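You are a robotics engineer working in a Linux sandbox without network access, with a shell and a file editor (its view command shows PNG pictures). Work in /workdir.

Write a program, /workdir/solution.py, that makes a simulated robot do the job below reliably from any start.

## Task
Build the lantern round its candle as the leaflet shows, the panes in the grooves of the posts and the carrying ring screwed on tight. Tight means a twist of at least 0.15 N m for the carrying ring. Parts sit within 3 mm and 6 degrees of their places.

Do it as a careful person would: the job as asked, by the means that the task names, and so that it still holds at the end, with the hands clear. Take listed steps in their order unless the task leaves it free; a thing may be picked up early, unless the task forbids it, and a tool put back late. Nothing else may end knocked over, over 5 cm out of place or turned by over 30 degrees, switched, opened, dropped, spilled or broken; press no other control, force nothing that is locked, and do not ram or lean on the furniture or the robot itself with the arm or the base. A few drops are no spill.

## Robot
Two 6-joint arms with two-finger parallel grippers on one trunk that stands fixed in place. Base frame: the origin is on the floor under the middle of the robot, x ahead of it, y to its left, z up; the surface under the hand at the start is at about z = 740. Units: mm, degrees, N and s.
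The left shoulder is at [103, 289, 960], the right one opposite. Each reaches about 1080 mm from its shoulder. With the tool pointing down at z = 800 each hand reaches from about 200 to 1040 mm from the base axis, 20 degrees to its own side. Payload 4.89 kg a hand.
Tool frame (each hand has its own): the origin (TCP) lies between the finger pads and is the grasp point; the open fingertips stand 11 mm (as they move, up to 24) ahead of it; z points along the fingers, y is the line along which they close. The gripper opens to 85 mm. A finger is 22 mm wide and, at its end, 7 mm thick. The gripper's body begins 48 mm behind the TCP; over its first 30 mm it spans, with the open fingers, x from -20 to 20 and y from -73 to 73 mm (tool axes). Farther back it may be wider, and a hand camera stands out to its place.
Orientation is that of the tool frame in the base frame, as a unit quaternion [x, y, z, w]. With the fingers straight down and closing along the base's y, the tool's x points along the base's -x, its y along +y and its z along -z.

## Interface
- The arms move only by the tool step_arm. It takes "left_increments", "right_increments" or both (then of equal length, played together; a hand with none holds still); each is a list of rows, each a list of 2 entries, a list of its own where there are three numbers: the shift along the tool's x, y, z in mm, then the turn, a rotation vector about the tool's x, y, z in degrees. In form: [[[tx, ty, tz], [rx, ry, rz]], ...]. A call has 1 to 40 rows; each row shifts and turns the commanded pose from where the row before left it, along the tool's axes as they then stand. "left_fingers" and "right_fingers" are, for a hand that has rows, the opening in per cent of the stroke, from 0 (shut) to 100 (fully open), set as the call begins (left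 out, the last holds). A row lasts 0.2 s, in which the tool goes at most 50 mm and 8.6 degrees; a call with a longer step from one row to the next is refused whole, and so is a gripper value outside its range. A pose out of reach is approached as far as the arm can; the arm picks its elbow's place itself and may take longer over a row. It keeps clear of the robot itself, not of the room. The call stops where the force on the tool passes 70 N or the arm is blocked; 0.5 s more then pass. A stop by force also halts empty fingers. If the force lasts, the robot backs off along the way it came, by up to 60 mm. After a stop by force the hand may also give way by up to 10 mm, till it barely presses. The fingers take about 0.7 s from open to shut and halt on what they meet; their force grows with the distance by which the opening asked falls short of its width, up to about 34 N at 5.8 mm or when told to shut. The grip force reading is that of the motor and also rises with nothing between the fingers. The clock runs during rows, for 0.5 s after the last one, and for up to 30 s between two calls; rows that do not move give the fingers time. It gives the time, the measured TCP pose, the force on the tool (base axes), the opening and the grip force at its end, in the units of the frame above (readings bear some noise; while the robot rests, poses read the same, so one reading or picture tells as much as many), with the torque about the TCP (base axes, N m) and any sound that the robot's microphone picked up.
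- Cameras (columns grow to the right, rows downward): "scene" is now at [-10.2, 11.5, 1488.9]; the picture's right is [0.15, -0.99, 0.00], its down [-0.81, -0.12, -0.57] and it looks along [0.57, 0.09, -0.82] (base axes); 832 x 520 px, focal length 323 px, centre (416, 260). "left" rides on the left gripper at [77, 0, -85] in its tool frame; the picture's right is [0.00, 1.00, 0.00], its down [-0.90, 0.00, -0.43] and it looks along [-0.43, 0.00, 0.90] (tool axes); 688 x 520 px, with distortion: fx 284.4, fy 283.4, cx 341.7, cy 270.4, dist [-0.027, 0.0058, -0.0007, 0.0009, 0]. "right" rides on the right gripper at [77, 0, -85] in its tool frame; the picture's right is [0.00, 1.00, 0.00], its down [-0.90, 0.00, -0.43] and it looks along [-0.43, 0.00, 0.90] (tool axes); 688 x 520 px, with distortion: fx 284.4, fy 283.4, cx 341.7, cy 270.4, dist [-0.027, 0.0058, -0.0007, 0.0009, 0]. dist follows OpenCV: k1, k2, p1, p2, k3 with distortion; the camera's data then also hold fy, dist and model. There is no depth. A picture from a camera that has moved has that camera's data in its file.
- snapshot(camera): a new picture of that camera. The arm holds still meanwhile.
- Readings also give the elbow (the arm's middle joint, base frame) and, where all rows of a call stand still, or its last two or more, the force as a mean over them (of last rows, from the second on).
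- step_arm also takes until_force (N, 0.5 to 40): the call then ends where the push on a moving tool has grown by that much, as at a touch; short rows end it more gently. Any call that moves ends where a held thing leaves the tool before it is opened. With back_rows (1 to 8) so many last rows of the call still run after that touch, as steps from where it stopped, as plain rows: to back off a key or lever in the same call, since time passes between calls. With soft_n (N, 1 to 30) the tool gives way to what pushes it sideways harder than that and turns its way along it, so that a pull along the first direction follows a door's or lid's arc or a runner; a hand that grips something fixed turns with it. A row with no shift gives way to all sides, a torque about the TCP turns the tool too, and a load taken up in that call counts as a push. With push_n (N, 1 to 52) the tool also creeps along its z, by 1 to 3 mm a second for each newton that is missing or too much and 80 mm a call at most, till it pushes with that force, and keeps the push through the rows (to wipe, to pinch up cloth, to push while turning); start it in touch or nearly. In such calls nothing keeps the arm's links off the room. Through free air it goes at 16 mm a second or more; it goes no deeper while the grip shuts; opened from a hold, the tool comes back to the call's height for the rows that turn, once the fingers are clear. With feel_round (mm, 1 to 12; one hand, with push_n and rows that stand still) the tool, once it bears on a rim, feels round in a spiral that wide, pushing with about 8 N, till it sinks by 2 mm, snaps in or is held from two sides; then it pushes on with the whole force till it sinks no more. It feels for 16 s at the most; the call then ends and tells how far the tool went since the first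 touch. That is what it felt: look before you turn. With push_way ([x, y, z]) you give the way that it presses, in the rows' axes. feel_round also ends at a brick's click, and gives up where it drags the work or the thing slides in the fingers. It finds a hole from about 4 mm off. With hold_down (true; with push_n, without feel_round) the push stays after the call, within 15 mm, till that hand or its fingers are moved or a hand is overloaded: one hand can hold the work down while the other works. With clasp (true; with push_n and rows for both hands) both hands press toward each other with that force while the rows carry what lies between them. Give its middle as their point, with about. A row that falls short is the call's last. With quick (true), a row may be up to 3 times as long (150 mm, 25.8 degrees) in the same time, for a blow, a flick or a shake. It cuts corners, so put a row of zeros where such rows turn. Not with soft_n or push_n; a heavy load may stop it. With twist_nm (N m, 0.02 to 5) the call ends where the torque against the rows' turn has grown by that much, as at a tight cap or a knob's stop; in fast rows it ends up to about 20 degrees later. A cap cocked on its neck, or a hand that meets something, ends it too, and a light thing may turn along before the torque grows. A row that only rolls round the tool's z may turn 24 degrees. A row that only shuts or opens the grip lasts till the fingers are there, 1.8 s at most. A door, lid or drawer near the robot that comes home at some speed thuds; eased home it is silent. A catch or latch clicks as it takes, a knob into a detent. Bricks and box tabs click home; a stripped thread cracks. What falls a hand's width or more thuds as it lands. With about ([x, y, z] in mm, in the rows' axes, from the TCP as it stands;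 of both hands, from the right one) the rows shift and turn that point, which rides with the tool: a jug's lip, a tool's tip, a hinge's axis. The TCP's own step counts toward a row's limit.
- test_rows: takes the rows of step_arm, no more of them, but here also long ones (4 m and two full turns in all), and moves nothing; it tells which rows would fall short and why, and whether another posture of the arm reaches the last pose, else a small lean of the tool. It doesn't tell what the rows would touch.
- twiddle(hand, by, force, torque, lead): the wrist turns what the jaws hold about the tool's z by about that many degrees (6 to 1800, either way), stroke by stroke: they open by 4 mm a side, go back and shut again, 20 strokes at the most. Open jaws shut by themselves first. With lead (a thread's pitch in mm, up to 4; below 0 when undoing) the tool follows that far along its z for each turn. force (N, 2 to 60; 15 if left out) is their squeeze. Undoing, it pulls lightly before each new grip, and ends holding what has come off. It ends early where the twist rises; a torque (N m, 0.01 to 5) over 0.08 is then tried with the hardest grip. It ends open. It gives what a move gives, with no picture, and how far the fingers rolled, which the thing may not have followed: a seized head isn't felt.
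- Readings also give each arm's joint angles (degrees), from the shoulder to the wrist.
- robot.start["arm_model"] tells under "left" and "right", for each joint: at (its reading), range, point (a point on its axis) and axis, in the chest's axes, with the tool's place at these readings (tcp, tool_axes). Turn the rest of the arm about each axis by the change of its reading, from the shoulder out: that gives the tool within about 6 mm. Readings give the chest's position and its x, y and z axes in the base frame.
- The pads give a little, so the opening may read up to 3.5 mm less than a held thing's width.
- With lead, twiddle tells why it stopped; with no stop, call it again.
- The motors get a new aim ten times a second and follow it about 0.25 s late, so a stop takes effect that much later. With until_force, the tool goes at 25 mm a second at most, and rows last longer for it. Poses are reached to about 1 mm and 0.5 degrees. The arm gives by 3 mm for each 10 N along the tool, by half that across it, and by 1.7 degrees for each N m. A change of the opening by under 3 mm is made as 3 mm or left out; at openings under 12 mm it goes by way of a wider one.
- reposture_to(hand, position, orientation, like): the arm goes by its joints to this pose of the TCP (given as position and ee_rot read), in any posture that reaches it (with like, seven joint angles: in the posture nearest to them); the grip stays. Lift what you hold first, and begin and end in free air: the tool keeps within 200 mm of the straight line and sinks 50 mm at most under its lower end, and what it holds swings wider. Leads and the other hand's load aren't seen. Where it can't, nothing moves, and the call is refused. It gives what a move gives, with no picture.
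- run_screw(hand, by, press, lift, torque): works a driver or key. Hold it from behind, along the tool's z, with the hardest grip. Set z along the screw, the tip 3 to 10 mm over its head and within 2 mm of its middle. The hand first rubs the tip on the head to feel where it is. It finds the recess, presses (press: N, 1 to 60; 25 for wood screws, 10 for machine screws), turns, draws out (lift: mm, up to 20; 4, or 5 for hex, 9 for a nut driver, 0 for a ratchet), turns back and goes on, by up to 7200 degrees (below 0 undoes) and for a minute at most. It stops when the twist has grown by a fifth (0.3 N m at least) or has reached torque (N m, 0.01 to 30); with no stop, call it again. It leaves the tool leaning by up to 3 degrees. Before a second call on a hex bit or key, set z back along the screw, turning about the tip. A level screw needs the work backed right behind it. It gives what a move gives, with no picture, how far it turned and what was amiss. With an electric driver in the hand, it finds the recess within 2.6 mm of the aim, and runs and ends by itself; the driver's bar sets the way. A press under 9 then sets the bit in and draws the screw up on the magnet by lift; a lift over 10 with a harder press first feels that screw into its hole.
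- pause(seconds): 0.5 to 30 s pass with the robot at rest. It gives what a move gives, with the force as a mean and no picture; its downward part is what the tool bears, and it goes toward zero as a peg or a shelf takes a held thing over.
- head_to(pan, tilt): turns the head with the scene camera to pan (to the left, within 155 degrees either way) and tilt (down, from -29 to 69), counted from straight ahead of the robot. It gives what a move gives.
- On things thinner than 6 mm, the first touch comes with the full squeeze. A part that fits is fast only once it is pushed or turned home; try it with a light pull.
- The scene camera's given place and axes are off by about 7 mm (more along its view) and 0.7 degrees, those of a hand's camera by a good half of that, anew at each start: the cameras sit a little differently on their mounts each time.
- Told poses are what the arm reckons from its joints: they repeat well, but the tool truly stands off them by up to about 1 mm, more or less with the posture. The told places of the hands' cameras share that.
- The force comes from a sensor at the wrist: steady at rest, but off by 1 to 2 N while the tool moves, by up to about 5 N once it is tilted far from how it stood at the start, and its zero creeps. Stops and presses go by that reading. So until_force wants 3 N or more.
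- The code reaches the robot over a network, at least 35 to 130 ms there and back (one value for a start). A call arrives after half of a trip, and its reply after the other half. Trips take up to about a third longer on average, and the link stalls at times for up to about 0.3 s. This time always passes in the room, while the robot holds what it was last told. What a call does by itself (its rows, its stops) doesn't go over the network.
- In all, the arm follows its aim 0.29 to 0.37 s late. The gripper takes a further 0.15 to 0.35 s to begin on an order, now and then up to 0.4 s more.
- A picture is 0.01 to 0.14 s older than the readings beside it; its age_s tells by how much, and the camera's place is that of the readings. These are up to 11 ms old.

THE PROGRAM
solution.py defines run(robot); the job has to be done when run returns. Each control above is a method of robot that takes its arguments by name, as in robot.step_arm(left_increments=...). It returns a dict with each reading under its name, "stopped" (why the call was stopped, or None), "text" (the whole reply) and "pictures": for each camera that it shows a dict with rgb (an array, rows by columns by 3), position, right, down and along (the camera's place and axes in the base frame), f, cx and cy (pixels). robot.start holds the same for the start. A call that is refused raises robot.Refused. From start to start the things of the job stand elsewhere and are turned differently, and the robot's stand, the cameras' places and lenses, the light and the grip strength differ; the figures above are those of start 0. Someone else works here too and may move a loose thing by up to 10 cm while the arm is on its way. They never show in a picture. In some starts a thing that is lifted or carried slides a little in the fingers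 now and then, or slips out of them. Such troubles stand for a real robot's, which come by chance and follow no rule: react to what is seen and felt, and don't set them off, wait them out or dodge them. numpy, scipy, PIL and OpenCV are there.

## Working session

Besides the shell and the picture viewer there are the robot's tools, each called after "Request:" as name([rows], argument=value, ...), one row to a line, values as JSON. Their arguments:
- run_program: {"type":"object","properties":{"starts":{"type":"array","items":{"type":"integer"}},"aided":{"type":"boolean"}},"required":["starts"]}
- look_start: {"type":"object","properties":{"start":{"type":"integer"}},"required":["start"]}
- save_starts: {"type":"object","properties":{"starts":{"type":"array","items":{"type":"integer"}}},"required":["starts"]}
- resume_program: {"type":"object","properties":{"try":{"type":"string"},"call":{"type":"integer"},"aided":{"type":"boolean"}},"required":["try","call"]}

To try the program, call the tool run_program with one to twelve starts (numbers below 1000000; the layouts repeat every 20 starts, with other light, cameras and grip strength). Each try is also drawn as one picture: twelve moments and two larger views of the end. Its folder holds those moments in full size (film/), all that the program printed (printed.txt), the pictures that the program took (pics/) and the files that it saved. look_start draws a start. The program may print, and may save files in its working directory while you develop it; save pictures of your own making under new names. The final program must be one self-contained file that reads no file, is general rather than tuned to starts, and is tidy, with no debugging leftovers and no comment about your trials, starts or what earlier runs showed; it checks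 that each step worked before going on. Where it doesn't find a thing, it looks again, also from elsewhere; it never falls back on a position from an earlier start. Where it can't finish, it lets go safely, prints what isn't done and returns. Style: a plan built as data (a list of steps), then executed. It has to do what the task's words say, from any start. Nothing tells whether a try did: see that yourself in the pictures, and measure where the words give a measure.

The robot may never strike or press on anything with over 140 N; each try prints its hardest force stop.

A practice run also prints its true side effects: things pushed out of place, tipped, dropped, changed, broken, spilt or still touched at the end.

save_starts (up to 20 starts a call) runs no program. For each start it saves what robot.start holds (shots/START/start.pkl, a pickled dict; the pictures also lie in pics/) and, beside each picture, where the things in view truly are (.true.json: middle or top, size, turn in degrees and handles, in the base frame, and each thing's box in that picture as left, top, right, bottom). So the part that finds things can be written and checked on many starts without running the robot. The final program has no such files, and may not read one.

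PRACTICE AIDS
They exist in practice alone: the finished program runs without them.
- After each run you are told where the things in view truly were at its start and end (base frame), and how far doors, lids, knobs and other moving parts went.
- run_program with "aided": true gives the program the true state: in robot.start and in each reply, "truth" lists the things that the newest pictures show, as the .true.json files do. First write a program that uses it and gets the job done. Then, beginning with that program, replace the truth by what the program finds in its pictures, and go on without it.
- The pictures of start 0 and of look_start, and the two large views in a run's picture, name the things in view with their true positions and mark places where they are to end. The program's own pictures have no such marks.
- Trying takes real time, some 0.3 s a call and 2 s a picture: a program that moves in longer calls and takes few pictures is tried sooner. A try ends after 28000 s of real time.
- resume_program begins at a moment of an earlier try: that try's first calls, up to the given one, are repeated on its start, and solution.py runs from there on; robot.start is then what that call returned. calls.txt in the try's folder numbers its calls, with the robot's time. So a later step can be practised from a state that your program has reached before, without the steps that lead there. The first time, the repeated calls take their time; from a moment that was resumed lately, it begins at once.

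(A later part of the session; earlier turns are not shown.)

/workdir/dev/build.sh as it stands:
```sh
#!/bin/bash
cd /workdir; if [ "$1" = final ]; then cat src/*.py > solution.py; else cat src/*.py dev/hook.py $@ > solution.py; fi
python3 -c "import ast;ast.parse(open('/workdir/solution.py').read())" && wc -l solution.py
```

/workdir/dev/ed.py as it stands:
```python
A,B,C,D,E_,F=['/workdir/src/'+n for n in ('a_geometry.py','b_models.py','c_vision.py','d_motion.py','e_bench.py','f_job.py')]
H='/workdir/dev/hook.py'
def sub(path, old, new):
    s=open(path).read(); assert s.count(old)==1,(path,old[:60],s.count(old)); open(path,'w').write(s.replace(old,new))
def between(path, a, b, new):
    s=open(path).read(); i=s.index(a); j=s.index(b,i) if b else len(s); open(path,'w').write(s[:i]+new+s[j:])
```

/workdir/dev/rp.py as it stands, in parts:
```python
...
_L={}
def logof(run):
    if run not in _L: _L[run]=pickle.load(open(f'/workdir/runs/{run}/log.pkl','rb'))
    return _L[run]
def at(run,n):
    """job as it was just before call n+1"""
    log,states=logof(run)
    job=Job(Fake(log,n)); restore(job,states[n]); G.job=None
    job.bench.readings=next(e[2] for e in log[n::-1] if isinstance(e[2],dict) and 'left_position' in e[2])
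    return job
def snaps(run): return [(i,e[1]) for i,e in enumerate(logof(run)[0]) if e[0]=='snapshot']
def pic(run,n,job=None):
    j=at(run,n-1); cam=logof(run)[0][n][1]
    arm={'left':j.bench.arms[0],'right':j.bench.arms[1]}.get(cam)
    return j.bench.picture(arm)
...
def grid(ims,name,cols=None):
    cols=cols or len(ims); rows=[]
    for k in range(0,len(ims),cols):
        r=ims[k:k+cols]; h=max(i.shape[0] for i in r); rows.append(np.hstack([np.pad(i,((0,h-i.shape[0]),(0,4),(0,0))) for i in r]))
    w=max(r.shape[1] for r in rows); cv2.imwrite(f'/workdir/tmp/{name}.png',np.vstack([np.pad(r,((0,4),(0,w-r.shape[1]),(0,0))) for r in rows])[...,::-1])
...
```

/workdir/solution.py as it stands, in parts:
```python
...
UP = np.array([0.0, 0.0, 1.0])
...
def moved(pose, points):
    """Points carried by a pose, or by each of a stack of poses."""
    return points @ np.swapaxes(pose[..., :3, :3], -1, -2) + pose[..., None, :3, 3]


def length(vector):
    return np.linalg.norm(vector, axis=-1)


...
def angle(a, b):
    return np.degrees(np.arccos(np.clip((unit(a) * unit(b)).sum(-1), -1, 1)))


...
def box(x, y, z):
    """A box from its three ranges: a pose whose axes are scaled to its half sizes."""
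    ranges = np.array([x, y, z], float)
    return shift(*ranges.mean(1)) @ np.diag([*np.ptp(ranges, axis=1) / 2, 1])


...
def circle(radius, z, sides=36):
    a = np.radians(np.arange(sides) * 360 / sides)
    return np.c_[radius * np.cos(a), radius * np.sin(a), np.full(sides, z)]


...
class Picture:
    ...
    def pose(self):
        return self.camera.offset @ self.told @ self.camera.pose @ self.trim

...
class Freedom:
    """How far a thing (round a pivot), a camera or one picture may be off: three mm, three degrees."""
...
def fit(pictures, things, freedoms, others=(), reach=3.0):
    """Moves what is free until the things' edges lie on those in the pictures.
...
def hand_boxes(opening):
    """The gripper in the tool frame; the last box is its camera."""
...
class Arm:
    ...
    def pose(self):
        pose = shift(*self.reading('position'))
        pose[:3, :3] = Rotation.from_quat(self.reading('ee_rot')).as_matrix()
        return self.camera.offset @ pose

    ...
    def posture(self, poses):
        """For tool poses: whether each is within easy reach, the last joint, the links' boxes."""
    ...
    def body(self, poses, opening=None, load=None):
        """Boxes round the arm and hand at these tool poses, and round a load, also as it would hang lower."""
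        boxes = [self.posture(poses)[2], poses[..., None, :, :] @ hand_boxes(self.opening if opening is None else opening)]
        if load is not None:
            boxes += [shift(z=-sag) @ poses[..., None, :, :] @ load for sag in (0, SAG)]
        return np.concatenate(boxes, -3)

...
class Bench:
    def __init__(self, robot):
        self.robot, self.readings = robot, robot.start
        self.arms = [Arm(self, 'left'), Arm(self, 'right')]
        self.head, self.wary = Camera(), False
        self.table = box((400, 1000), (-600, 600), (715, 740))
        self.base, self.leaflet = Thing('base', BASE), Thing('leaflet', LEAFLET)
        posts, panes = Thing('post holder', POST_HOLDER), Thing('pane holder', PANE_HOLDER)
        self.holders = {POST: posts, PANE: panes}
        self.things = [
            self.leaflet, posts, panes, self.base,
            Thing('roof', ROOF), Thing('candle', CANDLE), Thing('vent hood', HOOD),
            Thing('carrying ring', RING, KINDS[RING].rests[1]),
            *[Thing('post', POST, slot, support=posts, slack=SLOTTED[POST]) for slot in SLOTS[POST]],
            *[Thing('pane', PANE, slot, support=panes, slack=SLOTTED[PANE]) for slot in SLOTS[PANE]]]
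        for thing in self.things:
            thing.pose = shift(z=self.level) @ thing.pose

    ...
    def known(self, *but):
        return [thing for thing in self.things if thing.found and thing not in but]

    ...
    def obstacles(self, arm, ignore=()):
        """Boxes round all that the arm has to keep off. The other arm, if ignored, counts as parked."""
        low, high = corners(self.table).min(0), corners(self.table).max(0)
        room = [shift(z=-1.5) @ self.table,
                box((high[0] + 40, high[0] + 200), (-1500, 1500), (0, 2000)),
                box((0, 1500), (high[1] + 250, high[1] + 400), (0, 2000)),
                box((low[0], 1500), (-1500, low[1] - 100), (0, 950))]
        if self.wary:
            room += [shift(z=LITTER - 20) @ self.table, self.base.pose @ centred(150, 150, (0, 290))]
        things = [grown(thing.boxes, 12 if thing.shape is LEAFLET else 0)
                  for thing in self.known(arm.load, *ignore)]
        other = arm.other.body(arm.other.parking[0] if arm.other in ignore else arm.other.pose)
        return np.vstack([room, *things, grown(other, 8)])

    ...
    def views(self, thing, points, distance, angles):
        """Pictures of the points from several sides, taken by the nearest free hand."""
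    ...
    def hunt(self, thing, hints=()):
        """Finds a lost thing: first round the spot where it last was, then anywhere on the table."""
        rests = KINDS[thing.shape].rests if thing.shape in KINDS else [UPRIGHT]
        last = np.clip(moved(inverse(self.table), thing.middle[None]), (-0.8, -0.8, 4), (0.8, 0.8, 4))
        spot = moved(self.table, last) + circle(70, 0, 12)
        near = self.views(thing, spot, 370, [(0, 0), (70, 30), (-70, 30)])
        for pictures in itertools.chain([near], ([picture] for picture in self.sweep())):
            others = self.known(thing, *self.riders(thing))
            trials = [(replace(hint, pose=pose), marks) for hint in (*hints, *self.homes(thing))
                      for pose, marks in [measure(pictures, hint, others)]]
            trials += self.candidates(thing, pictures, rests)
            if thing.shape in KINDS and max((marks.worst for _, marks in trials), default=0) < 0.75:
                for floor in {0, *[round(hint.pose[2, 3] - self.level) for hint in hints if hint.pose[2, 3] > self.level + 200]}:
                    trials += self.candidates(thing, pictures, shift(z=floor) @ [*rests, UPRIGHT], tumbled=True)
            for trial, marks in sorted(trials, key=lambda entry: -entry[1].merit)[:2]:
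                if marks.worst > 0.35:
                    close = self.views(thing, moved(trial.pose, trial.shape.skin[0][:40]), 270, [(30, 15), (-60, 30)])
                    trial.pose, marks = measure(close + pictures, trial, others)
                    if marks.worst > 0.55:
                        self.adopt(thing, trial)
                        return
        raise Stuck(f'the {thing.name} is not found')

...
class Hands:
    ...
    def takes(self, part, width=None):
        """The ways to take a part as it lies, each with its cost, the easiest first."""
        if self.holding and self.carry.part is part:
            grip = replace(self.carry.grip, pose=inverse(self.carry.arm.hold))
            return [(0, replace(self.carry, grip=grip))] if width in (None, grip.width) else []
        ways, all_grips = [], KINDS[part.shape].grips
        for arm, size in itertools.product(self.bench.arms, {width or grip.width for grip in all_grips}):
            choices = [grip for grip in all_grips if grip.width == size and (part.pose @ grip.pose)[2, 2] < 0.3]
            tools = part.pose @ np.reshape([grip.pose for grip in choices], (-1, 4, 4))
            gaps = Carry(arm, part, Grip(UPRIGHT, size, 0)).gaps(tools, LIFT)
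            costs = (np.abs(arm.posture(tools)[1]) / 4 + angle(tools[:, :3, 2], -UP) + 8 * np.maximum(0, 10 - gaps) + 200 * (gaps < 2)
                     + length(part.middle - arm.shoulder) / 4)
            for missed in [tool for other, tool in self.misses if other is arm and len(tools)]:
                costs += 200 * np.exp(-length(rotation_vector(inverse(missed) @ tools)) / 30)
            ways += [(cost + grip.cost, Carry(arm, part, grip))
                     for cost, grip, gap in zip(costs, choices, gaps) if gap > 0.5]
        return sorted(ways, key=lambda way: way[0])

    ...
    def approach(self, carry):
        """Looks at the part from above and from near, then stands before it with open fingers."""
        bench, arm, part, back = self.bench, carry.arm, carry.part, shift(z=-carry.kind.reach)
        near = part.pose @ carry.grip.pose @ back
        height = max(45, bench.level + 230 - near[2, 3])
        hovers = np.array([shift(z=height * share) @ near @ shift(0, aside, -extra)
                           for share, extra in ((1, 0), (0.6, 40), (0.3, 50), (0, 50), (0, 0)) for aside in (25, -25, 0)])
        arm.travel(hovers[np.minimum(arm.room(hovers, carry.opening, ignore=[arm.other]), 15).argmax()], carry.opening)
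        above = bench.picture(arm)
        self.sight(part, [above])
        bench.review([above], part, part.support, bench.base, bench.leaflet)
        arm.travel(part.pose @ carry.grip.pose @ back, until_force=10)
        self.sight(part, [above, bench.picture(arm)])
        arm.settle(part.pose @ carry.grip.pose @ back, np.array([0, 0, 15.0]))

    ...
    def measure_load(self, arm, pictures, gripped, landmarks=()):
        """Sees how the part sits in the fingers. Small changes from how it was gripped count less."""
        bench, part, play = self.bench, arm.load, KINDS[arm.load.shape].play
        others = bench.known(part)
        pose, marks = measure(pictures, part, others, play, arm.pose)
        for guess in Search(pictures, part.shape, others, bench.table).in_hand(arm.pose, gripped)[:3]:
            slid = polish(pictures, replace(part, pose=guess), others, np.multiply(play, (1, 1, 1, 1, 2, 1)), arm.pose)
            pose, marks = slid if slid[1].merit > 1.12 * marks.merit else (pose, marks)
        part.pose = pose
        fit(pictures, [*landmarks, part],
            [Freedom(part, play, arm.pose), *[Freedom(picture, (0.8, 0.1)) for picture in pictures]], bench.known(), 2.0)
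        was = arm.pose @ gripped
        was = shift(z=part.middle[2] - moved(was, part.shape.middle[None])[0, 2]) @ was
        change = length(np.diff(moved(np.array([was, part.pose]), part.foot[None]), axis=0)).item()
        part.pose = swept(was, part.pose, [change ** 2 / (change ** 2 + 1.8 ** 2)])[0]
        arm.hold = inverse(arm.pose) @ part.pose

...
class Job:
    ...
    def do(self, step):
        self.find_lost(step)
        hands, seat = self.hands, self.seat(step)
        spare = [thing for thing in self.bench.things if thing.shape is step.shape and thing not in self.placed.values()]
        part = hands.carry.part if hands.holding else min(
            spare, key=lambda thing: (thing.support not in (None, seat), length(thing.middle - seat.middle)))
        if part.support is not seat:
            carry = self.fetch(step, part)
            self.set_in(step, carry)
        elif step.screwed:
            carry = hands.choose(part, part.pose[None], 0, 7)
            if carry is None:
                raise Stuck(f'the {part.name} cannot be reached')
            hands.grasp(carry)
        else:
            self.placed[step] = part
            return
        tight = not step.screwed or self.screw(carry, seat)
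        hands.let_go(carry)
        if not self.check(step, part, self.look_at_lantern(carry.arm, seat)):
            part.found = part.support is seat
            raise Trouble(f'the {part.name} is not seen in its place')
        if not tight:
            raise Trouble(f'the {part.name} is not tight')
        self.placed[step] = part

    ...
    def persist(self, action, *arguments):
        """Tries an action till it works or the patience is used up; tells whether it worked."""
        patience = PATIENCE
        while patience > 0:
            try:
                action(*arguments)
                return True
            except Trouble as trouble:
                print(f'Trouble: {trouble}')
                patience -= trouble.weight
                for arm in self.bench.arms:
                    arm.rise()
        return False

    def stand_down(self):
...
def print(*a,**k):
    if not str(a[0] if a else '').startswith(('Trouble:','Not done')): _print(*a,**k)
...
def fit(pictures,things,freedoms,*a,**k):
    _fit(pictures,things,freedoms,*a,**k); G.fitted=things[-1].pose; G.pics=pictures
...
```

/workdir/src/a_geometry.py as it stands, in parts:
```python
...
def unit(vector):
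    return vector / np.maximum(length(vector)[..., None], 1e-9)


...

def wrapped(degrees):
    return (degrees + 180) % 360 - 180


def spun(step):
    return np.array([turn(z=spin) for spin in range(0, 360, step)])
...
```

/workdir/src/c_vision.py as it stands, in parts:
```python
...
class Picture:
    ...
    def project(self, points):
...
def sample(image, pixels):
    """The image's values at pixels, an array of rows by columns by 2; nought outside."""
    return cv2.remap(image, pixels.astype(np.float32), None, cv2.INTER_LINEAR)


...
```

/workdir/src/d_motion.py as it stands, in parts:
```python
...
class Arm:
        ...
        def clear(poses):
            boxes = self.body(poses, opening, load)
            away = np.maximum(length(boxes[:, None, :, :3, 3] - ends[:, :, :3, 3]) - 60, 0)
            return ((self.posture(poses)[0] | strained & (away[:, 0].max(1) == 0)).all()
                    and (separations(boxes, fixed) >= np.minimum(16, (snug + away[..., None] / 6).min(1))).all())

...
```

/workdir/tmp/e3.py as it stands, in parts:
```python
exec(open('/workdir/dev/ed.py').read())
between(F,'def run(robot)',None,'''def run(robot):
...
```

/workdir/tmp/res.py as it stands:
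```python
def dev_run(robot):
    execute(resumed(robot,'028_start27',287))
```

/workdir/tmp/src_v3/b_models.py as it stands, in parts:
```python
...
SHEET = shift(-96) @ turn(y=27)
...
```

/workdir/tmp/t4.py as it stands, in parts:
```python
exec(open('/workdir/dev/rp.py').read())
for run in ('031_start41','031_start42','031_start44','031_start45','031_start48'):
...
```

```bash
cd /workdir; cp -r src tmp/src_v4; cat > tmp/e.py <<'E'
exec(open('/workdir/dev/ed.py').read())
sub(D,"""        boxes = [self.posture(poses)[2], poses[..., None, :, :] @ hand_boxes(self.opening if opening is None else opening)]
""","""        hand = hand_boxes(self.opening if opening is None else opening)
        boxes = [self.posture(poses)[2], poses[..., None, :, :] @ hand]
""")
sub(E_,"""                for floor in {0, *[round(hint.pose[2, 3] - self.level) for hint in hints if hint.pose[2, 3] > self.level + 200]}:
""","""                for floor in floors:
""")
sub(E_,"""        spot = moved(self.table, last) + circle(70, 0, 12)
        near = self.views(thing, spot, 370, [(0, 0), (70, 30), (-70, 30)])
""","""        heights = [hint.pose[2, 3] - self.level for hint in hints]
        floors = [0, *[height for height in heights if height > 200]]
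        near = self.views(thing, moved(self.table, last) + circle(70, 0, 12), 370, [(0, 0), (70, 30), (-70, 30)])
""")
sub(E_,'''"""Finds a lost thing: first round the spot where it last was, then anywhere on the table."""''',
'''"""Finds a lost thing: first round the spot where it last was, then anywhere on the table.

        Hints are places where it may have landed; one that is high up adds a floor that it may lie on.
        """''')
sub(E_,"""        self.table = box((400, 1000), (-600, 600), (715, 740))
""","""        self.table = box((400, 1000), (-600, 600), (715, 740))    # rough, until it is measured
""")
sub(E_,'''"""Boxes round all that the arm has to keep off. The other arm, if ignored, counts as parked."""''',
'''"""Boxes round all that the arm has to keep off, the room behind and beside the table included.

        The other arm, if ignored, counts as parked. While a part is lost, all low room counts as taken.
        """''')
sub(F,"""            costs = (np.abs(arm.posture(tools)[1]) / 4 + angle(tools[:, :3, 2], -UP) + 8 * np.maximum(0, 10 - gaps) + 200 * (gaps < 2)
                     + length(part.middle - arm.shoulder) / 4)
""","""            costs = (np.abs(arm.posture(tools)[1]) / 4 + angle(tools[:, :3, 2], -UP)
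                     + 8 * np.maximum(0, 10 - gaps) + 200 * (gaps < 2) + length(part.middle - arm.shoulder) / 4)
""")
sub(F,"""                           for share, extra in ((1, 0), (0.6, 40), (0.3, 50), (0, 50), (0, 0)) for aside in (25, -25, 0)])
""","""                           for share, extra in ((1, 0), (0.6, 40), (0.3, 50), (0, 50), (0, 0))
                           for aside in (25, -25, 0)])
""")
sub(F,"""        fit(pictures, [*landmarks, part],
            [Freedom(part, play, arm.pose), *[Freedom(picture, (0.8, 0.1)) for picture in pictures]], bench.known(), 2.0)
""","""        freedoms = [Freedom(part, play, arm.pose), *[Freedom(picture, (0.8, 0.1)) for picture in pictures]]
        fit(pictures, [*landmarks, part], freedoms, bench.known(), 2.0)
""")
sub(F,"""        spare = [thing for thing in self.bench.things if thing.shape is step.shape and thing not in self.placed.values()]
""","""        spare = [thing for thing in self.bench.things
                 if thing.shape is step.shape and thing not in self.placed.values()]
""")
sub(F,"""        for arm in self.bench.arms:
            self.persist(arm.park)
""","""        for arm in self.bench.arms:
            arm.aim = arm.pose
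            self.persist(arm.park)
""")
E
python3 tmp/e.py; awk 'length>120 {print FILENAME": "FNR": "length}' src/*.py; dev/build.sh final
cat > dev/unused.py <<'E'
import ast,re,collections
src=open('/workdir/solution.py').read(); t=ast.parse(src)
names=collections.Counter(re.findall(r'[A-Za-z_]\w*',re.sub(r'"""[\s\S]*?"""|#.*','',src)))
for n in ast.walk(t):
    if isinstance(n,(ast.FunctionDef,ast.ClassDef)) and names[n.name]<2: print('def',n.name)
    if isinstance(n,ast.alias) and names[(n.asname or n.name).split('.')[0]]<2: print('import',n.name)
    if isinstance(n,ast.Attribute) and isinstance(n.ctx,ast.Store) and names[n.attr]<2: print('attr',n.attr)
    if isinstance(n,ast.FunctionDef):
        st={x.id for x in ast.walk(n) if isinstance(x,ast.Name) and isinstance(x.ctx,ast.Store)}|{a.arg for a in n.args.args}
        ld={x.id for x in ast.walk(n) if isinstance(x,ast.Name) and isinstance(x.ctx,ast.Load)}
        if st-ld-{'_','self'}: print('local',n.name,st-ld-{'_','self'})
for n in t.body:
    if isinstance(n,ast.Assign):
        for x in ast.walk(n.targets[0]):
            if isinstance(x,ast.Name) and names[x.id]<2: print('const',x.id)
E
python3 dev/unused.py; dev/build.sh
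```

```text
1956 solution.py
def wrapped
def run
2081 solution.py
```

```bash
cd /workdir; cat > tmp/e.py <<'E'
exec(open('/workdir/dev/ed.py').read())
sub(A,'''def wrapped(degrees):
    return (degrees + 180) % 360 - 180


''','')
E
python3 tmp/e.py; grep -n wrapped src/* dev/*.py | head; dev/build.sh
```

```text
2077 solution.py
```

Request:
run_program(starts=[51,52,53,55,56,57,58,59,21,22,25,30], aided=true)

```text
start 51: the program ran to its end; ended at 895 s after 383 calls; force stops 0; side effects: none; picture: runs/032_start51/film.png
truly, at the start (base frame, mm): battery candle middle [393.0, -53.0, 784.0], turned 96.0 degrees; corner post middle [407.0, 262.0, 838.0], turned -91.0 degrees; corner post middle [406.0, 214.0, 838.0], turned -91.0 degrees; corner post middle [406.0, 167.0, 838.0], turned -91.0 degrees; corner post middle [405.0, 119.0, 838.0], turned -91.0 degrees; framed pane middle [558.0, 242.0, 818.0], turned -1.0 degrees; framed pane middle [558.0, 204.0, 818.0], turned -1.0 degrees; framed pane middle [557.0, 154.0, 818.0], turned -1.0 degrees; framed pane middle [557.0, 116.0, 818.0], turned -1.0 degrees; lantern roof middle [520.0, -162.0, 778.0], turned -101.0 degrees; vent hood middle [478.0, -334.0, 745.0], turned -159.0 degrees; carrying ring middle [381.0, -305.0, 748.0], turned -73.0 degrees; leaflet middle [812.0, -182.0, 873.0], turned -99.0 degrees; pane holder middle [558.0, 179.0, 752.0], turned -91.0 degrees; lantern base middle [540.0, 0.0, 757.0], turned -90.0 degrees; post holder middle [406.0, 190.0, 754.0], turned -91.0 degrees
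truly, at the end (base frame, mm): battery candle middle [539.0, 1.0, 811.0], turned 94.0 degrees; corner post middle [490.0, 50.0, 836.0], turned -91.0 degrees; corner post middle [590.0, 49.0, 836.0], turned -1.0 degrees; corner post middle [490.0, -50.0, 836.0], turned -1.0 degrees; corner post middle [590.0, -51.0, 836.0], turned -1.0 degrees; framed pane middle [540.0, 50.0, 836.0], turned -1.0 degrees; framed pane middle [490.0, 0.0, 836.0], turned -91.0 degrees; framed pane middle [590.0, -1.0, 836.0], turned -91.0 degrees; framed pane middle [539.0, -50.0, 836.0], turned -1.0 degrees; lantern roof middle [540.0, 0.0, 945.0], turned -91.0 degrees; vent hood middle [540.0, 0.0, 970.0], turned -141.0 degrees; carrying ring middle [540.0, 0.0, 1001.0], turned -53.0 degrees
The lantern is built.
[383   895] end; placed 12 real 1045 cpu 129

start 52: the program ran to its end; ended at 972 s after 438 calls; force stops 0; side effects: none; picture: runs/032_start52/film.png
truly, at the start (base frame, mm): battery candle middle [363.0, 42.0, 784.0], turned 119.0 degrees; corner post middle [347.0, 286.0, 838.0], turned -89.0 degrees; corner post middle [348.0, 238.0, 838.0], turned -89.0 degrees; corner post middle [349.0, 190.0, 838.0], turned -89.0 degrees; corner post middle [349.0, 142.0, 838.0], turned -89.0 degrees; framed pane middle [558.0, 247.0, 818.0], turned 25.0 degrees; framed pane middle [574.0, 212.0, 818.0], turned 25.0 degrees; framed pane middle [595.0, 167.0, 818.0], turned 25.0 degrees; framed pane middle [611.0, 132.0, 818.0], turned 25.0 degrees; lantern roof middle [463.0, -473.0, 778.0], turned 62.0 degrees; vent hood middle [425.0, -170.0, 745.0], turned -76.0 degrees; carrying ring middle [333.0, -136.0, 748.0], turned -32.0 degrees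; leaflet middle [742.0, -320.0, 873.0], turned -107.0 degrees; pane holder middle [584.0, 189.0, 752.0], turned -65.0 degrees; lantern base middle [490.0, -50.0, 757.0], turned -90.0 degrees; post holder middle [348.0, 214.0, 754.0], turned -89.0 degrees
truly, at the end (base frame, mm): battery candle middle [490.0, -50.0, 811.0], turned 132.0 degrees; corner post middle [440.0, 0.0, 836.0], turned -91.0 degrees; corner post middle [540.0, -1.0, 836.0], turned -1.0 degrees; corner post middle [440.0, -100.0, 836.0], turned -1.0 degrees; corner post middle [540.0, -101.0, 836.0], turned -1.0 degrees; framed pane middle [490.0, 0.0, 836.0], turned -1.0 degrees; framed pane middle [440.0, -49.0, 836.0], turned 89.0 degrees; framed pane middle [540.0, -50.0, 836.0], turned 89.0 degrees; framed pane middle [489.0, -100.0, 836.0], turned -1.0 degrees; lantern roof middle [490.0, -50.0, 945.0], turned 89.0 degrees; vent hood middle [490.0, -50.0, 970.0], turned -90.0 degrees; carrying ring middle [490.0, -50.0, 1001.0], turned -45.0 degrees
The lantern is built.
[438   972] end; placed 12 real 1065 cpu 121

start 53: the program ran to its end; ended at 841 s after 361 calls; force stops 0; side effects: none; picture: runs/032_start53/film.png
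truly, at the start (base frame, mm): battery candle middle [379.0, 60.0, 784.0], turned 56.0 degrees; corner post middle [401.0, 403.0, 838.0], turned -98.0 degrees; corner post middle [394.0, 355.0, 838.0], turned -98.0 degrees; corner post middle [388.0, 308.0, 838.0], turned -98.0 degrees; corner post middle [381.0, 260.0, 838.0], turned -98.0 degrees; framed pane middle [617.0, 365.0, 818.0], turned 34.0 degrees; framed pane middle [638.0, 333.0, 818.0], turned 34.0 degrees; framed pane middle [665.0, 292.0, 818.0], turned 34.0 degrees; framed pane middle [686.0, 260.0, 818.0], turned 34.0 degrees; lantern roof middle [508.0, -294.0, 778.0], turned 18.0 degrees; vent hood middle [369.0, -44.0, 745.0], turned -137.0 degrees; carrying ring middle [552.0, -33.0, 748.0], turned 78.0 degrees; pane holder middle [651.0, 312.0, 752.0], turned -56.0 degrees; post holder middle [391.0, 331.0, 754.0], turned -98.0 degrees; lantern base middle [540.0, 100.0, 757.0], turned -90.0 degrees; leaflet middle [854.0, -188.0, 873.0], turned -102.0 degrees
truly, at the end (base frame, mm): battery candle middle [540.0, 100.0, 811.0], turned 60.0 degrees; corner post middle [490.0, 150.0, 836.0], turned -91.0 degrees; corner post middle [590.0, 149.0, 836.0], turned 179.0 degrees; corner post middle [490.0, 50.0, 836.0], turned 179.0 degrees; corner post middle [590.0, 49.0, 836.0], turned 179.0 degrees; framed pane middle [541.0, 150.0, 836.0], turned -1.0 degrees; framed pane middle [490.0, 101.0, 836.0], turned 89.0 degrees; framed pane middle [590.0, 100.0, 836.0], turned 89.0 degrees; framed pane middle [540.0, 50.0, 836.0], turned -1.0 degrees; lantern roof middle [540.0, 100.0, 945.0], turned -1.0 degrees; vent hood middle [540.0, 100.0, 970.0], turned -161.0 degrees; carrying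 ring middle [540.0, 100.0, 1001.0], turned 128.0 degrees; post holder middle [391.0, 332.0, 754.0], turned -98.0 degrees
The lantern is built.
[361   841] end; placed 12 real 894 cpu 87

start 55: the program ran to its end; ended at 1007 s after 439 calls; force stops 0; side effects: none; picture: runs/032_start55/film.png
truly, at the start (base frame, mm): battery candle middle [577.0, -77.0, 784.0], turned 99.0 degrees; corner post middle [453.0, 361.0, 838.0], turned -86.0 degrees; corner post middle [456.0, 313.0, 838.0], turned -86.0 degrees; corner post middle [460.0, 265.0, 838.0], turned -86.0 degrees; corner post middle [464.0, 217.0, 838.0], turned -86.0 degrees; framed pane middle [592.0, 398.0, 818.0], turned 36.0 degrees; framed pane middle [615.0, 367.0, 818.0], turned 36.0 degrees; framed pane middle [644.0, 327.0, 818.0], turned 36.0 degrees; framed pane middle [666.0, 296.0, 818.0], turned 36.0 degrees; lantern roof middle [509.0, -279.0, 778.0], turned 42.0 degrees; vent hood middle [355.0, 189.0, 745.0], turned -11.0 degrees; carrying ring middle [469.0, -17.0, 748.0], turned -162.0 degrees; leaflet middle [790.0, -155.0, 873.0], turned -99.0 degrees; pane holder middle [629.0, 347.0, 752.0], turned -54.0 degrees; post holder middle [458.0, 289.0, 754.0], turned -86.0 degrees; lantern base middle [490.0, 100.0, 757.0], turned -90.0 degrees
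truly, at the end (base frame, mm): battery candle middle [489.0, 100.0, 811.0], turned -12.0 degrees; corner post middle [440.0, 150.0, 836.0], turned -90.0 degrees; corner post middle [540.0, 150.0, 836.0], turned -1.0 degrees; corner post middle [440.0, 50.0, 836.0], turned -1.0 degrees; corner post middle [540.0, 49.0, 836.0], turned -1.0 degrees; framed pane middle [490.0, 150.0, 836.0], turned -1.0 degrees; framed pane middle [440.0, 101.0, 836.0], turned 89.0 degrees; framed pane middle [540.0, 100.0, 836.0], turned 89.0 degrees; framed pane middle [490.0, 50.0, 836.0], turned -1.0 degrees; lantern roof middle [490.0, 100.0, 945.0], turned 89.0 degrees; vent hood middle [490.0, 99.0, 970.0], turned -10.0 degrees; carrying ring middle [490.0, 100.0, 1001.0], turned -35.0 degrees; post holder middle [458.0, 289.0, 754.0], turned -86.0 degrees
[ 43   116] !! follow: Trouble the candle slipped out of the fingers
[ 55   140] ## hunted candle 0.93/0.96/0.78 [532.8 -46.  766. ] z.z=0.00 in None true [532.0, -46.0, 765.0] tilt 90 d=[0.8 0.  1. ]
The lantern is built.
[439  1007] end; placed 12 real 1081 cpu 131

start 56: the program ran to its end; ended at 926 s after 394 calls; force stops 0; side effects: none; picture: runs/032_start56/film.png
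truly, at the start (base frame, mm): battery candle middle [462.0, -63.0, 784.0], turned -8.0 degrees; corner post middle [501.0, 395.0, 838.0], turned -102.0 degrees; corner post middle [491.0, 348.0, 838.0], turned -102.0 degrees; corner post middle [480.0, 301.0, 838.0], turned -102.0 degrees; corner post middle [470.0, 254.0, 838.0], turned -102.0 degrees; framed pane middle [738.0, 399.0, 818.0], turned -27.0 degrees; framed pane middle [720.0, 365.0, 818.0], turned -27.0 degrees; framed pane middle [697.0, 321.0, 818.0], turned -27.0 degrees; framed pane middle [680.0, 287.0, 818.0], turned -27.0 degrees; lantern roof middle [604.0, -220.0, 778.0], turned 7.0 degrees; vent hood middle [575.0, -88.0, 745.0], turned -100.0 degrees; carrying ring middle [674.0, -75.0, 748.0], turned -54.0 degrees; lantern base middle [640.0, 50.0, 757.0], turned -90.0 degrees; pane holder middle [709.0, 343.0, 752.0], turned -117.0 degrees; post holder middle [485.0, 324.0, 754.0], turned -102.0 degrees; leaflet middle [869.0, -296.0, 873.0], turned -102.0 degrees
truly, at the end (base frame, mm): battery candle middle [640.0, 50.0, 811.0], turned -13.0 degrees; corner post middle [590.0, 100.0, 836.0], turned -91.0 degrees; corner post middle [690.0, 99.0, 836.0], turned 179.0 degrees; corner post middle [590.0, 0.0, 836.0], turned 179.0 degrees; corner post middle [690.0, -1.0, 836.0], turned 179.0 degrees; framed pane middle [640.0, 100.0, 836.0], turned -1.0 degrees; framed pane middle [590.0, 50.0, 836.0], turned -91.0 degrees; framed pane middle [690.0, 49.0, 836.0], turned -91.0 degrees; framed pane middle [640.0, 0.0, 836.0], turned -1.0 degrees; lantern roof middle [640.0, 50.0, 945.0], turned -1.0 degrees; vent hood middle [640.0, 50.0, 970.0], turned -138.0 degrees; carrying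 ring middle [640.0, 50.0, 1001.0], turned -50.0 degrees; post holder middle [485.0, 324.0, 754.0], turned -102.0 degrees
[248   559] !! follow: Trouble the roof slipped out of the fingers
[259   591] ## hunted roof 0.99/0.64/0.50 [ 609.1 -220.2  779.1] z.z=1.00 in None true [608.0, -221.0, 778.0] tilt 0 d=[1.1 0.8 1.1]
The lantern is built.
[394   926] end; placed 12 real 1041 cpu 133

start 57: the program ran to its end; ended at 976 s after 406 calls; force stops 0; side effects: none; picture: runs/032_start57/film.png
truly, at the start (base frame, mm): battery candle middle [433.0, -114.0, 784.0], turned 2.0 degrees; corner post middle [458.0, 120.0, 838.0], turned -96.0 degrees; corner post middle [453.0, 72.0, 838.0], turned -96.0 degrees; corner post middle [448.0, 25.0, 838.0], turned -96.0 degrees; corner post middle [444.0, -23.0, 838.0], turned -96.0 degrees; framed pane middle [768.0, 153.0, 818.0], turned -22.0 degrees; framed pane middle [753.0, 117.0, 818.0], turned -22.0 degrees; framed pane middle [734.0, 71.0, 818.0], turned -22.0 degrees; framed pane middle [720.0, 36.0, 818.0], turned -22.0 degrees; lantern roof middle [496.0, -406.0, 778.0], turned -8.0 degrees; vent hood middle [626.0, -276.0, 745.0], turned -139.0 degrees; carrying ring middle [404.0, -213.0, 748.0], turned -58.0 degrees; post holder middle [451.0, 49.0, 754.0], turned -96.0 degrees; pane holder middle [744.0, 94.0, 752.0], turned -112.0 degrees; lantern base middle [590.0, -100.0, 757.0], turned -90.0 degrees; leaflet middle [864.0, -420.0, 873.0], turned -98.0 degrees
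truly, at the end (base frame, mm): battery candle middle [591.0, -101.0, 811.0], turned -61.0 degrees; corner post middle [540.0, -50.0, 836.0], turned -91.0 degrees; corner post middle [640.0, -50.0, 836.0], turned -1.0 degrees; corner post middle [540.0, -150.0, 836.0], turned 179.0 degrees; corner post middle [640.0, -150.0, 836.0], turned 179.0 degrees; framed pane middle [590.0, -50.0, 836.0], turned -1.0 degrees; framed pane middle [540.0, -100.0, 836.0], turned -91.0 degrees; framed pane middle [640.0, -101.0, 836.0], turned -91.0 degrees; framed pane middle [589.0, -150.0, 836.0], turned -1.0 degrees; lantern roof middle [590.0, -100.0, 945.0], turned -1.0 degrees; vent hood middle [590.0, -100.0, 970.0], turned -131.0 degrees; carrying ring middle [590.0, -100.0, 1001.0], turned 129.0 degrees
[ 39   108] !! sight: Trouble the candle is not where it was seen
[ 51   137] ## hunted candle 0.92/0.95/0.69 [ 392.3 -149.4  785.8] z.z=1.00 in None true [393.0, -148.0, 784.0] tilt 0 d=[-0.7 -1.4  1.8]
[161   369] !! sight: Trouble the pane has moved
The lantern is built.
[406   976] end; placed 12 real 1070 cpu 126

start 58: the program ran to its end; ended at 899 s after 385 calls; force stops 0; side effects: none; picture: runs/032_start58/film.png
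truly, at the start (base frame, mm): battery candle middle [464.0, 22.0, 784.0], turned 127.0 degrees; corner post middle [487.0, 304.0, 838.0], turned -93.0 degrees; corner post middle [484.0, 256.0, 838.0], turned -93.0 degrees; corner post middle [482.0, 208.0, 838.0], turned -93.0 degrees; corner post middle [479.0, 160.0, 838.0], turned -93.0 degrees; framed pane middle [709.0, 259.0, 818.0], turned 1.0 degrees; framed pane middle [710.0, 221.0, 818.0], turned 1.0 degrees; framed pane middle [711.0, 171.0, 818.0], turned 1.0 degrees; framed pane middle [712.0, 133.0, 818.0], turned 1.0 degrees; lantern roof middle [547.0, -222.0, 778.0], turned -89.0 degrees; vent hood middle [388.0, -294.0, 745.0], turned -138.0 degrees; carrying ring middle [502.0, -413.0, 748.0], turned -94.0 degrees; pane holder middle [710.0, 196.0, 752.0], turned -89.0 degrees; lantern base middle [590.0, -50.0, 757.0], turned -90.0 degrees; post holder middle [483.0, 232.0, 754.0], turned -93.0 degrees
truly, at the end (base frame, mm): battery candle middle [590.0, -51.0, 811.0], turned 143.0 degrees; corner post middle [540.0, 0.0, 836.0], turned -91.0 degrees; corner post middle [640.0, -1.0, 836.0], turned 179.0 degrees; corner post middle [539.0, -100.0, 836.0], turned 0.0 degrees; corner post middle [640.0, -101.0, 836.0], turned -1.0 degrees; framed pane middle [590.0, 0.0, 836.0], turned -1.0 degrees; framed pane middle [540.0, -50.0, 836.0], turned -91.0 degrees; framed pane middle [640.0, -51.0, 836.0], turned -91.0 degrees; framed pane middle [589.0, -100.0, 836.0], turned -1.0 degrees; lantern roof middle [590.0, -50.0, 945.0], turned -91.0 degrees; vent hood middle [589.0, -50.0, 970.0], turned -143.0 degrees; carrying ring middle [590.0, -50.0, 1001.0], turned 127.0 degrees
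The lantern is built.
[385   899] end; placed 12 real 947 cpu 98

start 59: the program ran to its end; ended at 927 s after 390 calls; force stops 0; side effects: none; picture: runs/032_start59/film.png
truly, at the start (base frame, mm): battery candle middle [343.0, -199.0, 784.0], turned -83.0 degrees; corner post middle [365.0, 376.0, 838.0], turned -97.0 degrees; corner post middle [359.0, 329.0, 838.0], turned -97.0 degrees; corner post middle [353.0, 281.0, 838.0], turned -97.0 degrees; corner post middle [347.0, 234.0, 838.0], turned -97.0 degrees; framed pane middle [569.0, 362.0, 818.0], turned -36.0 degrees; framed pane middle [547.0, 331.0, 818.0], turned -36.0 degrees; framed pane middle [518.0, 291.0, 818.0], turned -36.0 degrees; framed pane middle [495.0, 260.0, 818.0], turned -36.0 degrees; lantern roof middle [547.0, -161.0, 778.0], turned -52.0 degrees; vent hood middle [320.0, 39.0, 745.0], turned -93.0 degrees; carrying ring middle [372.0, -113.0, 748.0], turned -67.0 degrees; pane holder middle [532.0, 311.0, 752.0], turned -126.0 degrees; leaflet middle [801.0, -206.0, 873.0], turned -99.0 degrees; post holder middle [356.0, 305.0, 754.0], turned -97.0 degrees; lantern base middle [490.0, 50.0, 757.0], turned -90.0 degrees
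truly, at the end (base frame, mm): battery candle middle [490.0, 50.0, 811.0], turned -82.0 degrees; corner post middle [440.0, 100.0, 836.0], turned -91.0 degrees; corner post middle [540.0, 99.0, 836.0], turned 179.0 degrees; corner post middle [440.0, 0.0, 836.0], turned 179.0 degrees; corner post middle [540.0, -1.0, 836.0], turned 179.0 degrees; framed pane middle [490.0, 100.0, 836.0], turned -1.0 degrees; framed pane middle [440.0, 50.0, 836.0], turned -91.0 degrees; framed pane middle [540.0, 49.0, 836.0], turned -91.0 degrees; framed pane middle [489.0, 0.0, 836.0], turned -1.0 degrees; lantern roof middle [490.0, 50.0, 945.0], turned -91.0 degrees; vent hood middle [490.0, 50.0, 970.0], turned -91.0 degrees; carrying ring middle [490.0, 50.0, 1001.0], turned -50.0 degrees; post holder middle [356.0, 305.0, 754.0], turned -97.0 degrees; pane holder middle [532.0, 311.0, 752.0], turned -126.0 degrees
The lantern is built.
[390   927] end; placed 12 real 1026 cpu 123

start 21: the program ran to its end; ended at 831 s after 376 calls; force stops 0; side effects: none; picture: runs/032_start21/film.png
truly, at the start (base frame, mm): battery candle middle [424.0, 113.0, 784.0], turned 165.0 degrees; corner post middle [417.0, 347.0, 838.0], turned -110.0 degrees; corner post middle [401.0, 302.0, 838.0], turned -110.0 degrees; corner post middle [384.0, 257.0, 838.0], turned -110.0 degrees; corner post middle [368.0, 211.0, 838.0], turned -110.0 degrees; framed pane middle [559.0, 340.0, 818.0], turned -8.0 degrees; framed pane middle [553.0, 302.0, 818.0], turned -8.0 degrees; framed pane middle [546.0, 253.0, 818.0], turned -8.0 degrees; framed pane middle [541.0, 215.0, 818.0], turned -8.0 degrees; lantern roof middle [523.0, -196.0, 778.0], turned 163.0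 degrees; vent hood middle [374.0, -108.0, 745.0], turned -171.0 degrees; carrying ring middle [378.0, -261.0, 748.0], turned 125.0 degrees; pane holder middle [550.0, 278.0, 752.0], turned -98.0 degrees; post holder middle [393.0, 279.0, 754.0], turned -110.0 degrees; lantern base middle [540.0, 50.0, 757.0], turned -90.0 degrees; leaflet middle [810.0, -168.0, 873.0], turned -98.0 degrees
truly, at the end (base frame, mm): battery candle middle [540.0, 49.0, 811.0], turned -173.0 degrees; corner post middle [490.0, 100.0, 836.0], turned -91.0 degrees; corner post middle [590.0, 99.0, 836.0], turned 179.0 degrees; corner post middle [490.0, 0.0, 836.0], turned 179.0 degrees; corner post middle [590.0, -1.0, 836.0], turned 179.0 degrees; framed pane middle [540.0, 100.0, 836.0], turned -1.0 degrees; framed pane middle [490.0, 50.0, 836.0], turned -91.0 degrees; framed pane middle [590.0, 49.0, 836.0], turned -91.0 degrees; framed pane middle [540.0, 0.0, 836.0], turned -1.0 degrees; lantern roof middle [540.0, 50.0, 945.0], turned 179.0 degrees; vent hood middle [540.0, 50.0, 970.0], turned -179.0 degrees; carrying ring middle [540.0, 50.0, 1001.0], turned -51.0 degrees; post holder middle [393.0, 279.0, 754.0], turned -110.0 degrees
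The lantern is built.
[376   831] end; placed 12 real 871 cpu 93

start 22: the program ran to its end; ended at 1049 s after 450 calls; force stops 0; side effects: none; picture: runs/032_start22/film.png
truly, at the start (base frame, mm): battery candle middle [363.0, 15.0, 784.0], turned -121.0 degrees; corner post middle [339.0, 296.0, 838.0], turned -65.0 degrees; corner post middle [360.0, 252.0, 838.0], turned -65.0 degrees; corner post middle [380.0, 209.0, 838.0], turned -65.0 degrees; corner post middle [400.0, 165.0, 838.0], turned -65.0 degrees; framed pane middle [581.0, 297.0, 818.0], turned -17.0 degrees; framed pane middle [570.0, 261.0, 818.0], turned -17.0 degrees; framed pane middle [556.0, 213.0, 818.0], turned -17.0 degrees; framed pane middle [544.0, 177.0, 818.0], turned -17.0 degrees; lantern roof middle [417.0, -413.0, 778.0], turned 92.0 degrees; vent hood middle [515.0, -228.0, 745.0], turned 6.0 degrees; carrying ring middle [390.0, -132.0, 748.0], turned -81.0 degrees; leaflet middle [754.0, -221.0, 873.0], turned -109.0 degrees; pane holder middle [563.0, 237.0, 752.0], turned -107.0 degrees; post holder middle [370.0, 230.0, 754.0], turned -65.0 degrees; lantern base middle [490.0, 0.0, 757.0], turned -90.0 degrees
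truly, at the end (base frame, mm): battery candle middle [491.0, 0.0, 811.0], turned -103.0 degrees; corner post middle [440.0, 50.0, 836.0], turned -91.0 degrees; corner post middle [540.0, 50.0, 836.0], turned -1.0 degrees; corner post middle [440.0, -50.0, 836.0], turned -1.0 degrees; corner post middle [540.0, -51.0, 836.0], turned -1.0 degrees; framed pane middle [490.0, 50.0, 836.0], turned -1.0 degrees; framed pane middle [440.0, 0.0, 836.0], turned -91.0 degrees; framed pane middle [540.0, 0.0, 836.0], turned -91.0 degrees; framed pane middle [490.0, -50.0, 836.0], turned -1.0 degrees; lantern roof middle [490.0, 0.0, 945.0], turned 89.0 degrees; vent hood middle [489.0, 0.0, 970.0], turned -3.0 degrees; carrying ring middle [490.0, 0.0, 1001.0], turned -48.0 degrees
[329   750] !! follow: Trouble the carrying ring slipped out of the fingers
[341   782] ## hunted carrying ring 0.95/0.75/0.57 [ 331.2 -235.6  749.4] z.z=-0.22 in None true [331.0, -237.0, 748.0] tilt 102 d=[0.2 1.4 1.4]
The lantern is built.
[450  1049] end; placed 12 real 1105 cpu 138

start 25: the program ran to its end; ended at 926 s after 399 calls; force stops 0; side effects: none; picture: runs/032_start25/film.png
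truly, at the start (base frame, mm): battery candle middle [418.0, -136.0, 784.0], turned -18.0 degrees; corner post middle [310.0, 227.0, 838.0], turned -92.0 degrees; corner post middle [309.0, 179.0, 838.0], turned -92.0 degrees; corner post middle [308.0, 131.0, 838.0], turned -92.0 degrees; corner post middle [306.0, 83.0, 838.0], turned -92.0 degrees; framed pane middle [603.0, 290.0, 818.0], turned 14.0 degrees; framed pane middle [612.0, 253.0, 818.0], turned 14.0 degrees; framed pane middle [624.0, 205.0, 818.0], turned 14.0 degrees; framed pane middle [633.0, 168.0, 818.0], turned 14.0 degrees; lantern roof middle [474.0, -289.0, 778.0], turned -80.0 degrees; vent hood middle [409.0, -438.0, 745.0], turned 110.0 degrees; carrying ring middle [326.0, -330.0, 748.0], turned 69.0 degrees; leaflet middle [735.0, -230.0, 873.0], turned -109.0 degrees; lantern base middle [490.0, 0.0, 757.0], turned -90.0 degrees; pane holder middle [618.0, 229.0, 752.0], turned -76.0 degrees
truly, at the end (base frame, mm): battery candle middle [491.0, 0.0, 811.0], turned -28.0 degrees; corner post middle [440.0, 50.0, 836.0], turned -91.0 degrees; corner post middle [540.0, 49.0, 836.0], turned -1.0 degrees; corner post middle [440.0, -50.0, 836.0], turned -1.0 degrees; corner post middle [540.0, -51.0, 836.0], turned -1.0 degrees; framed pane middle [491.0, 50.0, 836.0], turned -1.0 degrees; framed pane middle [440.0, 1.0, 836.0], turned -91.0 degrees; framed pane middle [540.0, 0.0, 836.0], turned -91.0 degrees; framed pane middle [490.0, -50.0, 836.0], turned -1.0 degrees; lantern roof middle [490.0, 0.0, 945.0], turned -91.0 degrees; vent hood middle [490.0, 0.0, 970.0], turned 122.0 degrees; carrying ring middle [490.0, 0.0, 1001.0], turned -55.0 degrees
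[146   317] !! sight: Trouble the pane has moved
The lantern is built.
[399   926] end; placed 12 real 998 cpu 118

start 30: the program ran to its end; ended at 844 s after 366 calls; force stops 0; side effects: none; picture: runs/032_start30/film.png
truly, at the start (base frame, mm): battery candle middle [338.0, -487.0, 784.0], turned -93.0 degrees; corner post middle [433.0, 304.0, 838.0], turned -110.0 degrees; corner post middle [417.0, 259.0, 838.0], turned -110.0 degrees; corner post middle [400.0, 214.0, 838.0], turned -110.0 degrees; corner post middle [384.0, 169.0, 838.0], turned -110.0 degrees; framed pane middle [668.0, 226.0, 818.0], turned -16.0 degrees; framed pane middle [657.0, 189.0, 818.0], turned -16.0 degrees; framed pane middle [643.0, 142.0, 818.0], turned -16.0 degrees; framed pane middle [632.0, 105.0, 818.0], turned -16.0 degrees; lantern roof middle [399.0, -244.0, 778.0], turned -86.0 degrees; vent hood middle [466.0, -464.0, 745.0], turned -23.0 degrees; carrying ring middle [327.0, 75.0, 748.0], turned 105.0 degrees; leaflet middle [793.0, -356.0, 873.0], turned -110.0 degrees; pane holder middle [650.0, 165.0, 752.0], turned -106.0 degrees; lantern base middle [490.0, -50.0, 757.0], turned -90.0 degrees; post holder middle [409.0, 236.0, 754.0], turned -110.0 degrees
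truly, at the end (base frame, mm): battery candle middle [489.0, -50.0, 811.0], turned -88.0 degrees; corner post middle [440.0, 0.0, 836.0], turned -91.0 degrees; corner post middle [540.0, -1.0, 836.0], turned 179.0 degrees; corner post middle [440.0, -100.0, 836.0], turned 179.0 degrees; corner post middle [540.0, -101.0, 836.0], turned 180.0 degrees; framed pane middle [491.0, 0.0, 836.0], turned -1.0 degrees; framed pane middle [440.0, -50.0, 836.0], turned -91.0 degrees; framed pane middle [540.0, -51.0, 836.0], turned -91.0 degrees; framed pane middle [490.0, -100.0, 836.0], turned -1.0 degrees; lantern roof middle [490.0, -50.0, 945.0], turned -91.0 degrees; vent hood middle [490.0, -50.0, 970.0], turned -12.0 degrees; carrying ring middle [490.0, -50.0, 1001.0], turned -117.0 degrees
The lantern is built.
[366   844] end; placed 12 real 909 cpu 90
```

```bash
cd /workdir; cat dev/rp.py | head -50; cat dev/res.sh; ls tmp | head -80 | tr '\n' ' '; ls pics | head
```

```text
"""Offline: rebuild the job at a call of a logged run."""
import os, pickle, glob, sys
os.environ['REPLAY']='1'
src=''.join(open(f).read() for f in sorted(glob.glob('/workdir/src/*.py')))+open('/workdir/dev/hook.py').read()
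exec(compile(src,'sol','exec'),globals())
def unpack(o):
    o=dict(o); o['pictures']={c:{**p,'rgb':cv2.imdecode(p['rgb'],cv2.IMREAD_UNCHANGED)} for c,p in (o.get('pictures') or {}).items()}; return o
class Fake:
    class Refused(Exception): pass
    def __init__(s,log,n):
        s.log,s.n=log,n; s.start=unpack(log[0][2])
    def __getattr__(s,name):
        def f(**k):
            s.n+=1; e=s.log[s.n]
            assert e[0]==name,(s.n,e[0],name)
            if e[2].get('truth'): G.truth=e[2]['truth']
            return unpack(e[2])
        return f
_L={}
def logof(run):
    if run not in _L: _L[run]=pickle.load(open(f'/workdir/runs/{run}/log.pkl','rb'))
    return _L[run]
def at(run,n):
    """job as it was just before call n+1"""
    log,states=logof(run)
    job=Job(Fake(log,n)); restore(job,states[n]); G.job=None
    job.bench.readings=next(e[2] for e in log[n::-1] if isinstance(e[2],dict) and 'left_position' in e[2])
    return job
def snaps(run): return [(i,e[1]) for i,e in enumerate(logof(run)[0]) if e[0]=='snapshot']
def pic(run,n,job=None):
    j=at(run,n-1); cam=logof(run)[0][n][1]
    arm={'left':j.bench.arms[0],'right':j.bench.arms[1]}.get(cam)
    return j.bench.picture(arm)
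def overlay(p,things,others=(),crop=None,scale=2,reach=None,gain=1.0):
    im=np.clip(p.rgb*gain,0,255).astype(np.uint8)
    if crop is None:
        px=np.vstack([p.project(moved(t.pose,t.shape.points)) for t in things]); lo=np.maximum(px.min(0)-15,0).astype(int); hi=np.minimum(px.max(0)+15,im.shape[1::-1]).astype(int); crop=(*lo,*hi)
    x0,y0,x1,y1=crop; im=cv2.resize(im[y0:y1,x0:x1],None,fx=scale,fy=scale,interpolation=cv2.INTER_CUBIC)
    for t in things:
        e=visible_edges(p,t,others)
        for q,o in zip(p.project(e[0]),e[3]):
            cv2.circle(im,tuple((((q-(x0,y0))+0.5)*scale-0.5).round().astype(int).tolist()),1,(255,0,0) if o else (0,255,255),-1)
    return im
def grid(ims,name,cols=None):
    cols=cols or len(ims); rows=[]
    for k in range(0,len(ims),cols):
        r=ims[k:k+cols]; h=max(i.shape[0] for i in r); rows.append(np.hstack([np.pad(i,((0,h-i.shape[0]),(0,4),(0,0))) for i in r]))
    w=max(r.shape[1] for r in rows); cv2.imwrite(f'/workdir/tmp/{name}.png',np.vstack([np.pad(r,((0,4),(0,w-r.shape[1]),(0,0))) for r in rows])[...,::-1])
def why(arm,pose,opening=None):
    b=arm.bench
#!/bin/bash
# build a program that goes on from call $2 of run $1
cd /workdir; printf "def dev_run(robot):\n    execute(resumed(robot,'$1',$2))\n" > tmp/res.py; dev/build.sh tmp/res.py
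a.png b.png c.png ch.py col.npy e.py e1.py e2.py e3.py m0.png m1.png q.py q2.py res.py slides.py src_v1 src_v2 src_v3 src_v4 t1.py t2.py t3.py t4.py 
```

```bash
cd /workdir; cat > dev/leaf.py <<'E'
exec(open('/workdir/dev/rp.py').read())
ims=[]
runs=sorted(glob.glob('/workdir/runs/03[12]_start*'),key=lambda r:int(r.split('start')[1])%20)
seen=set()
for r in runs:
    run=r.split('/')[-1]; lay=int(run.split('start')[1])%20
    if lay in seen: continue
    seen.add(lay)
    log,states=logof(run); job=at(run,len(log)-2); leaf=job.bench.leaflet
    v,u=np.meshgrid(np.linspace(297,0,198),np.linspace(210,-210,280),indexing='ij')
    pts=moved(leaf.pose@SHEET,np.c_[np.full(u.size,-1.5),u.ravel(),v.ravel()])
    best=None
    for n,cam in snaps(run):
        d=log[n][2]['pictures'][cam]; eye=np.array(d['position']); rel=pts[::997]-eye
        z=rel@np.array(d['along']); x=rel@np.array(d['right'])/z*d['f']; y=rel@np.array(d['down'])/z*d['f']
        ins=((z>0)&(abs(x)<335)&(abs(y)<255)).mean()
        nrm=(leaf.pose@SHEET)[:3,0]; s=ins**3*abs(unit(rel.mean(0))@nrm)/length(rel.mean(0))**2
        if best is None or s>best[0]: best=(s,n)
    p=pic(run,best[1]); im=sample(p.rgb,p.project(pts).reshape(198,280,2)); im=np.clip(im*230/np.percentile(im,90),0,255).astype(np.uint8)
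    cv2.putText(im,str(lay),(2,12),0,0.45,(255,0,0),1); ims.append(im); _L.clear()
grid(ims,'a',5)
E
python3 dev/leaf.py 2>&1 | tail -5
```

```text
(no output)
```

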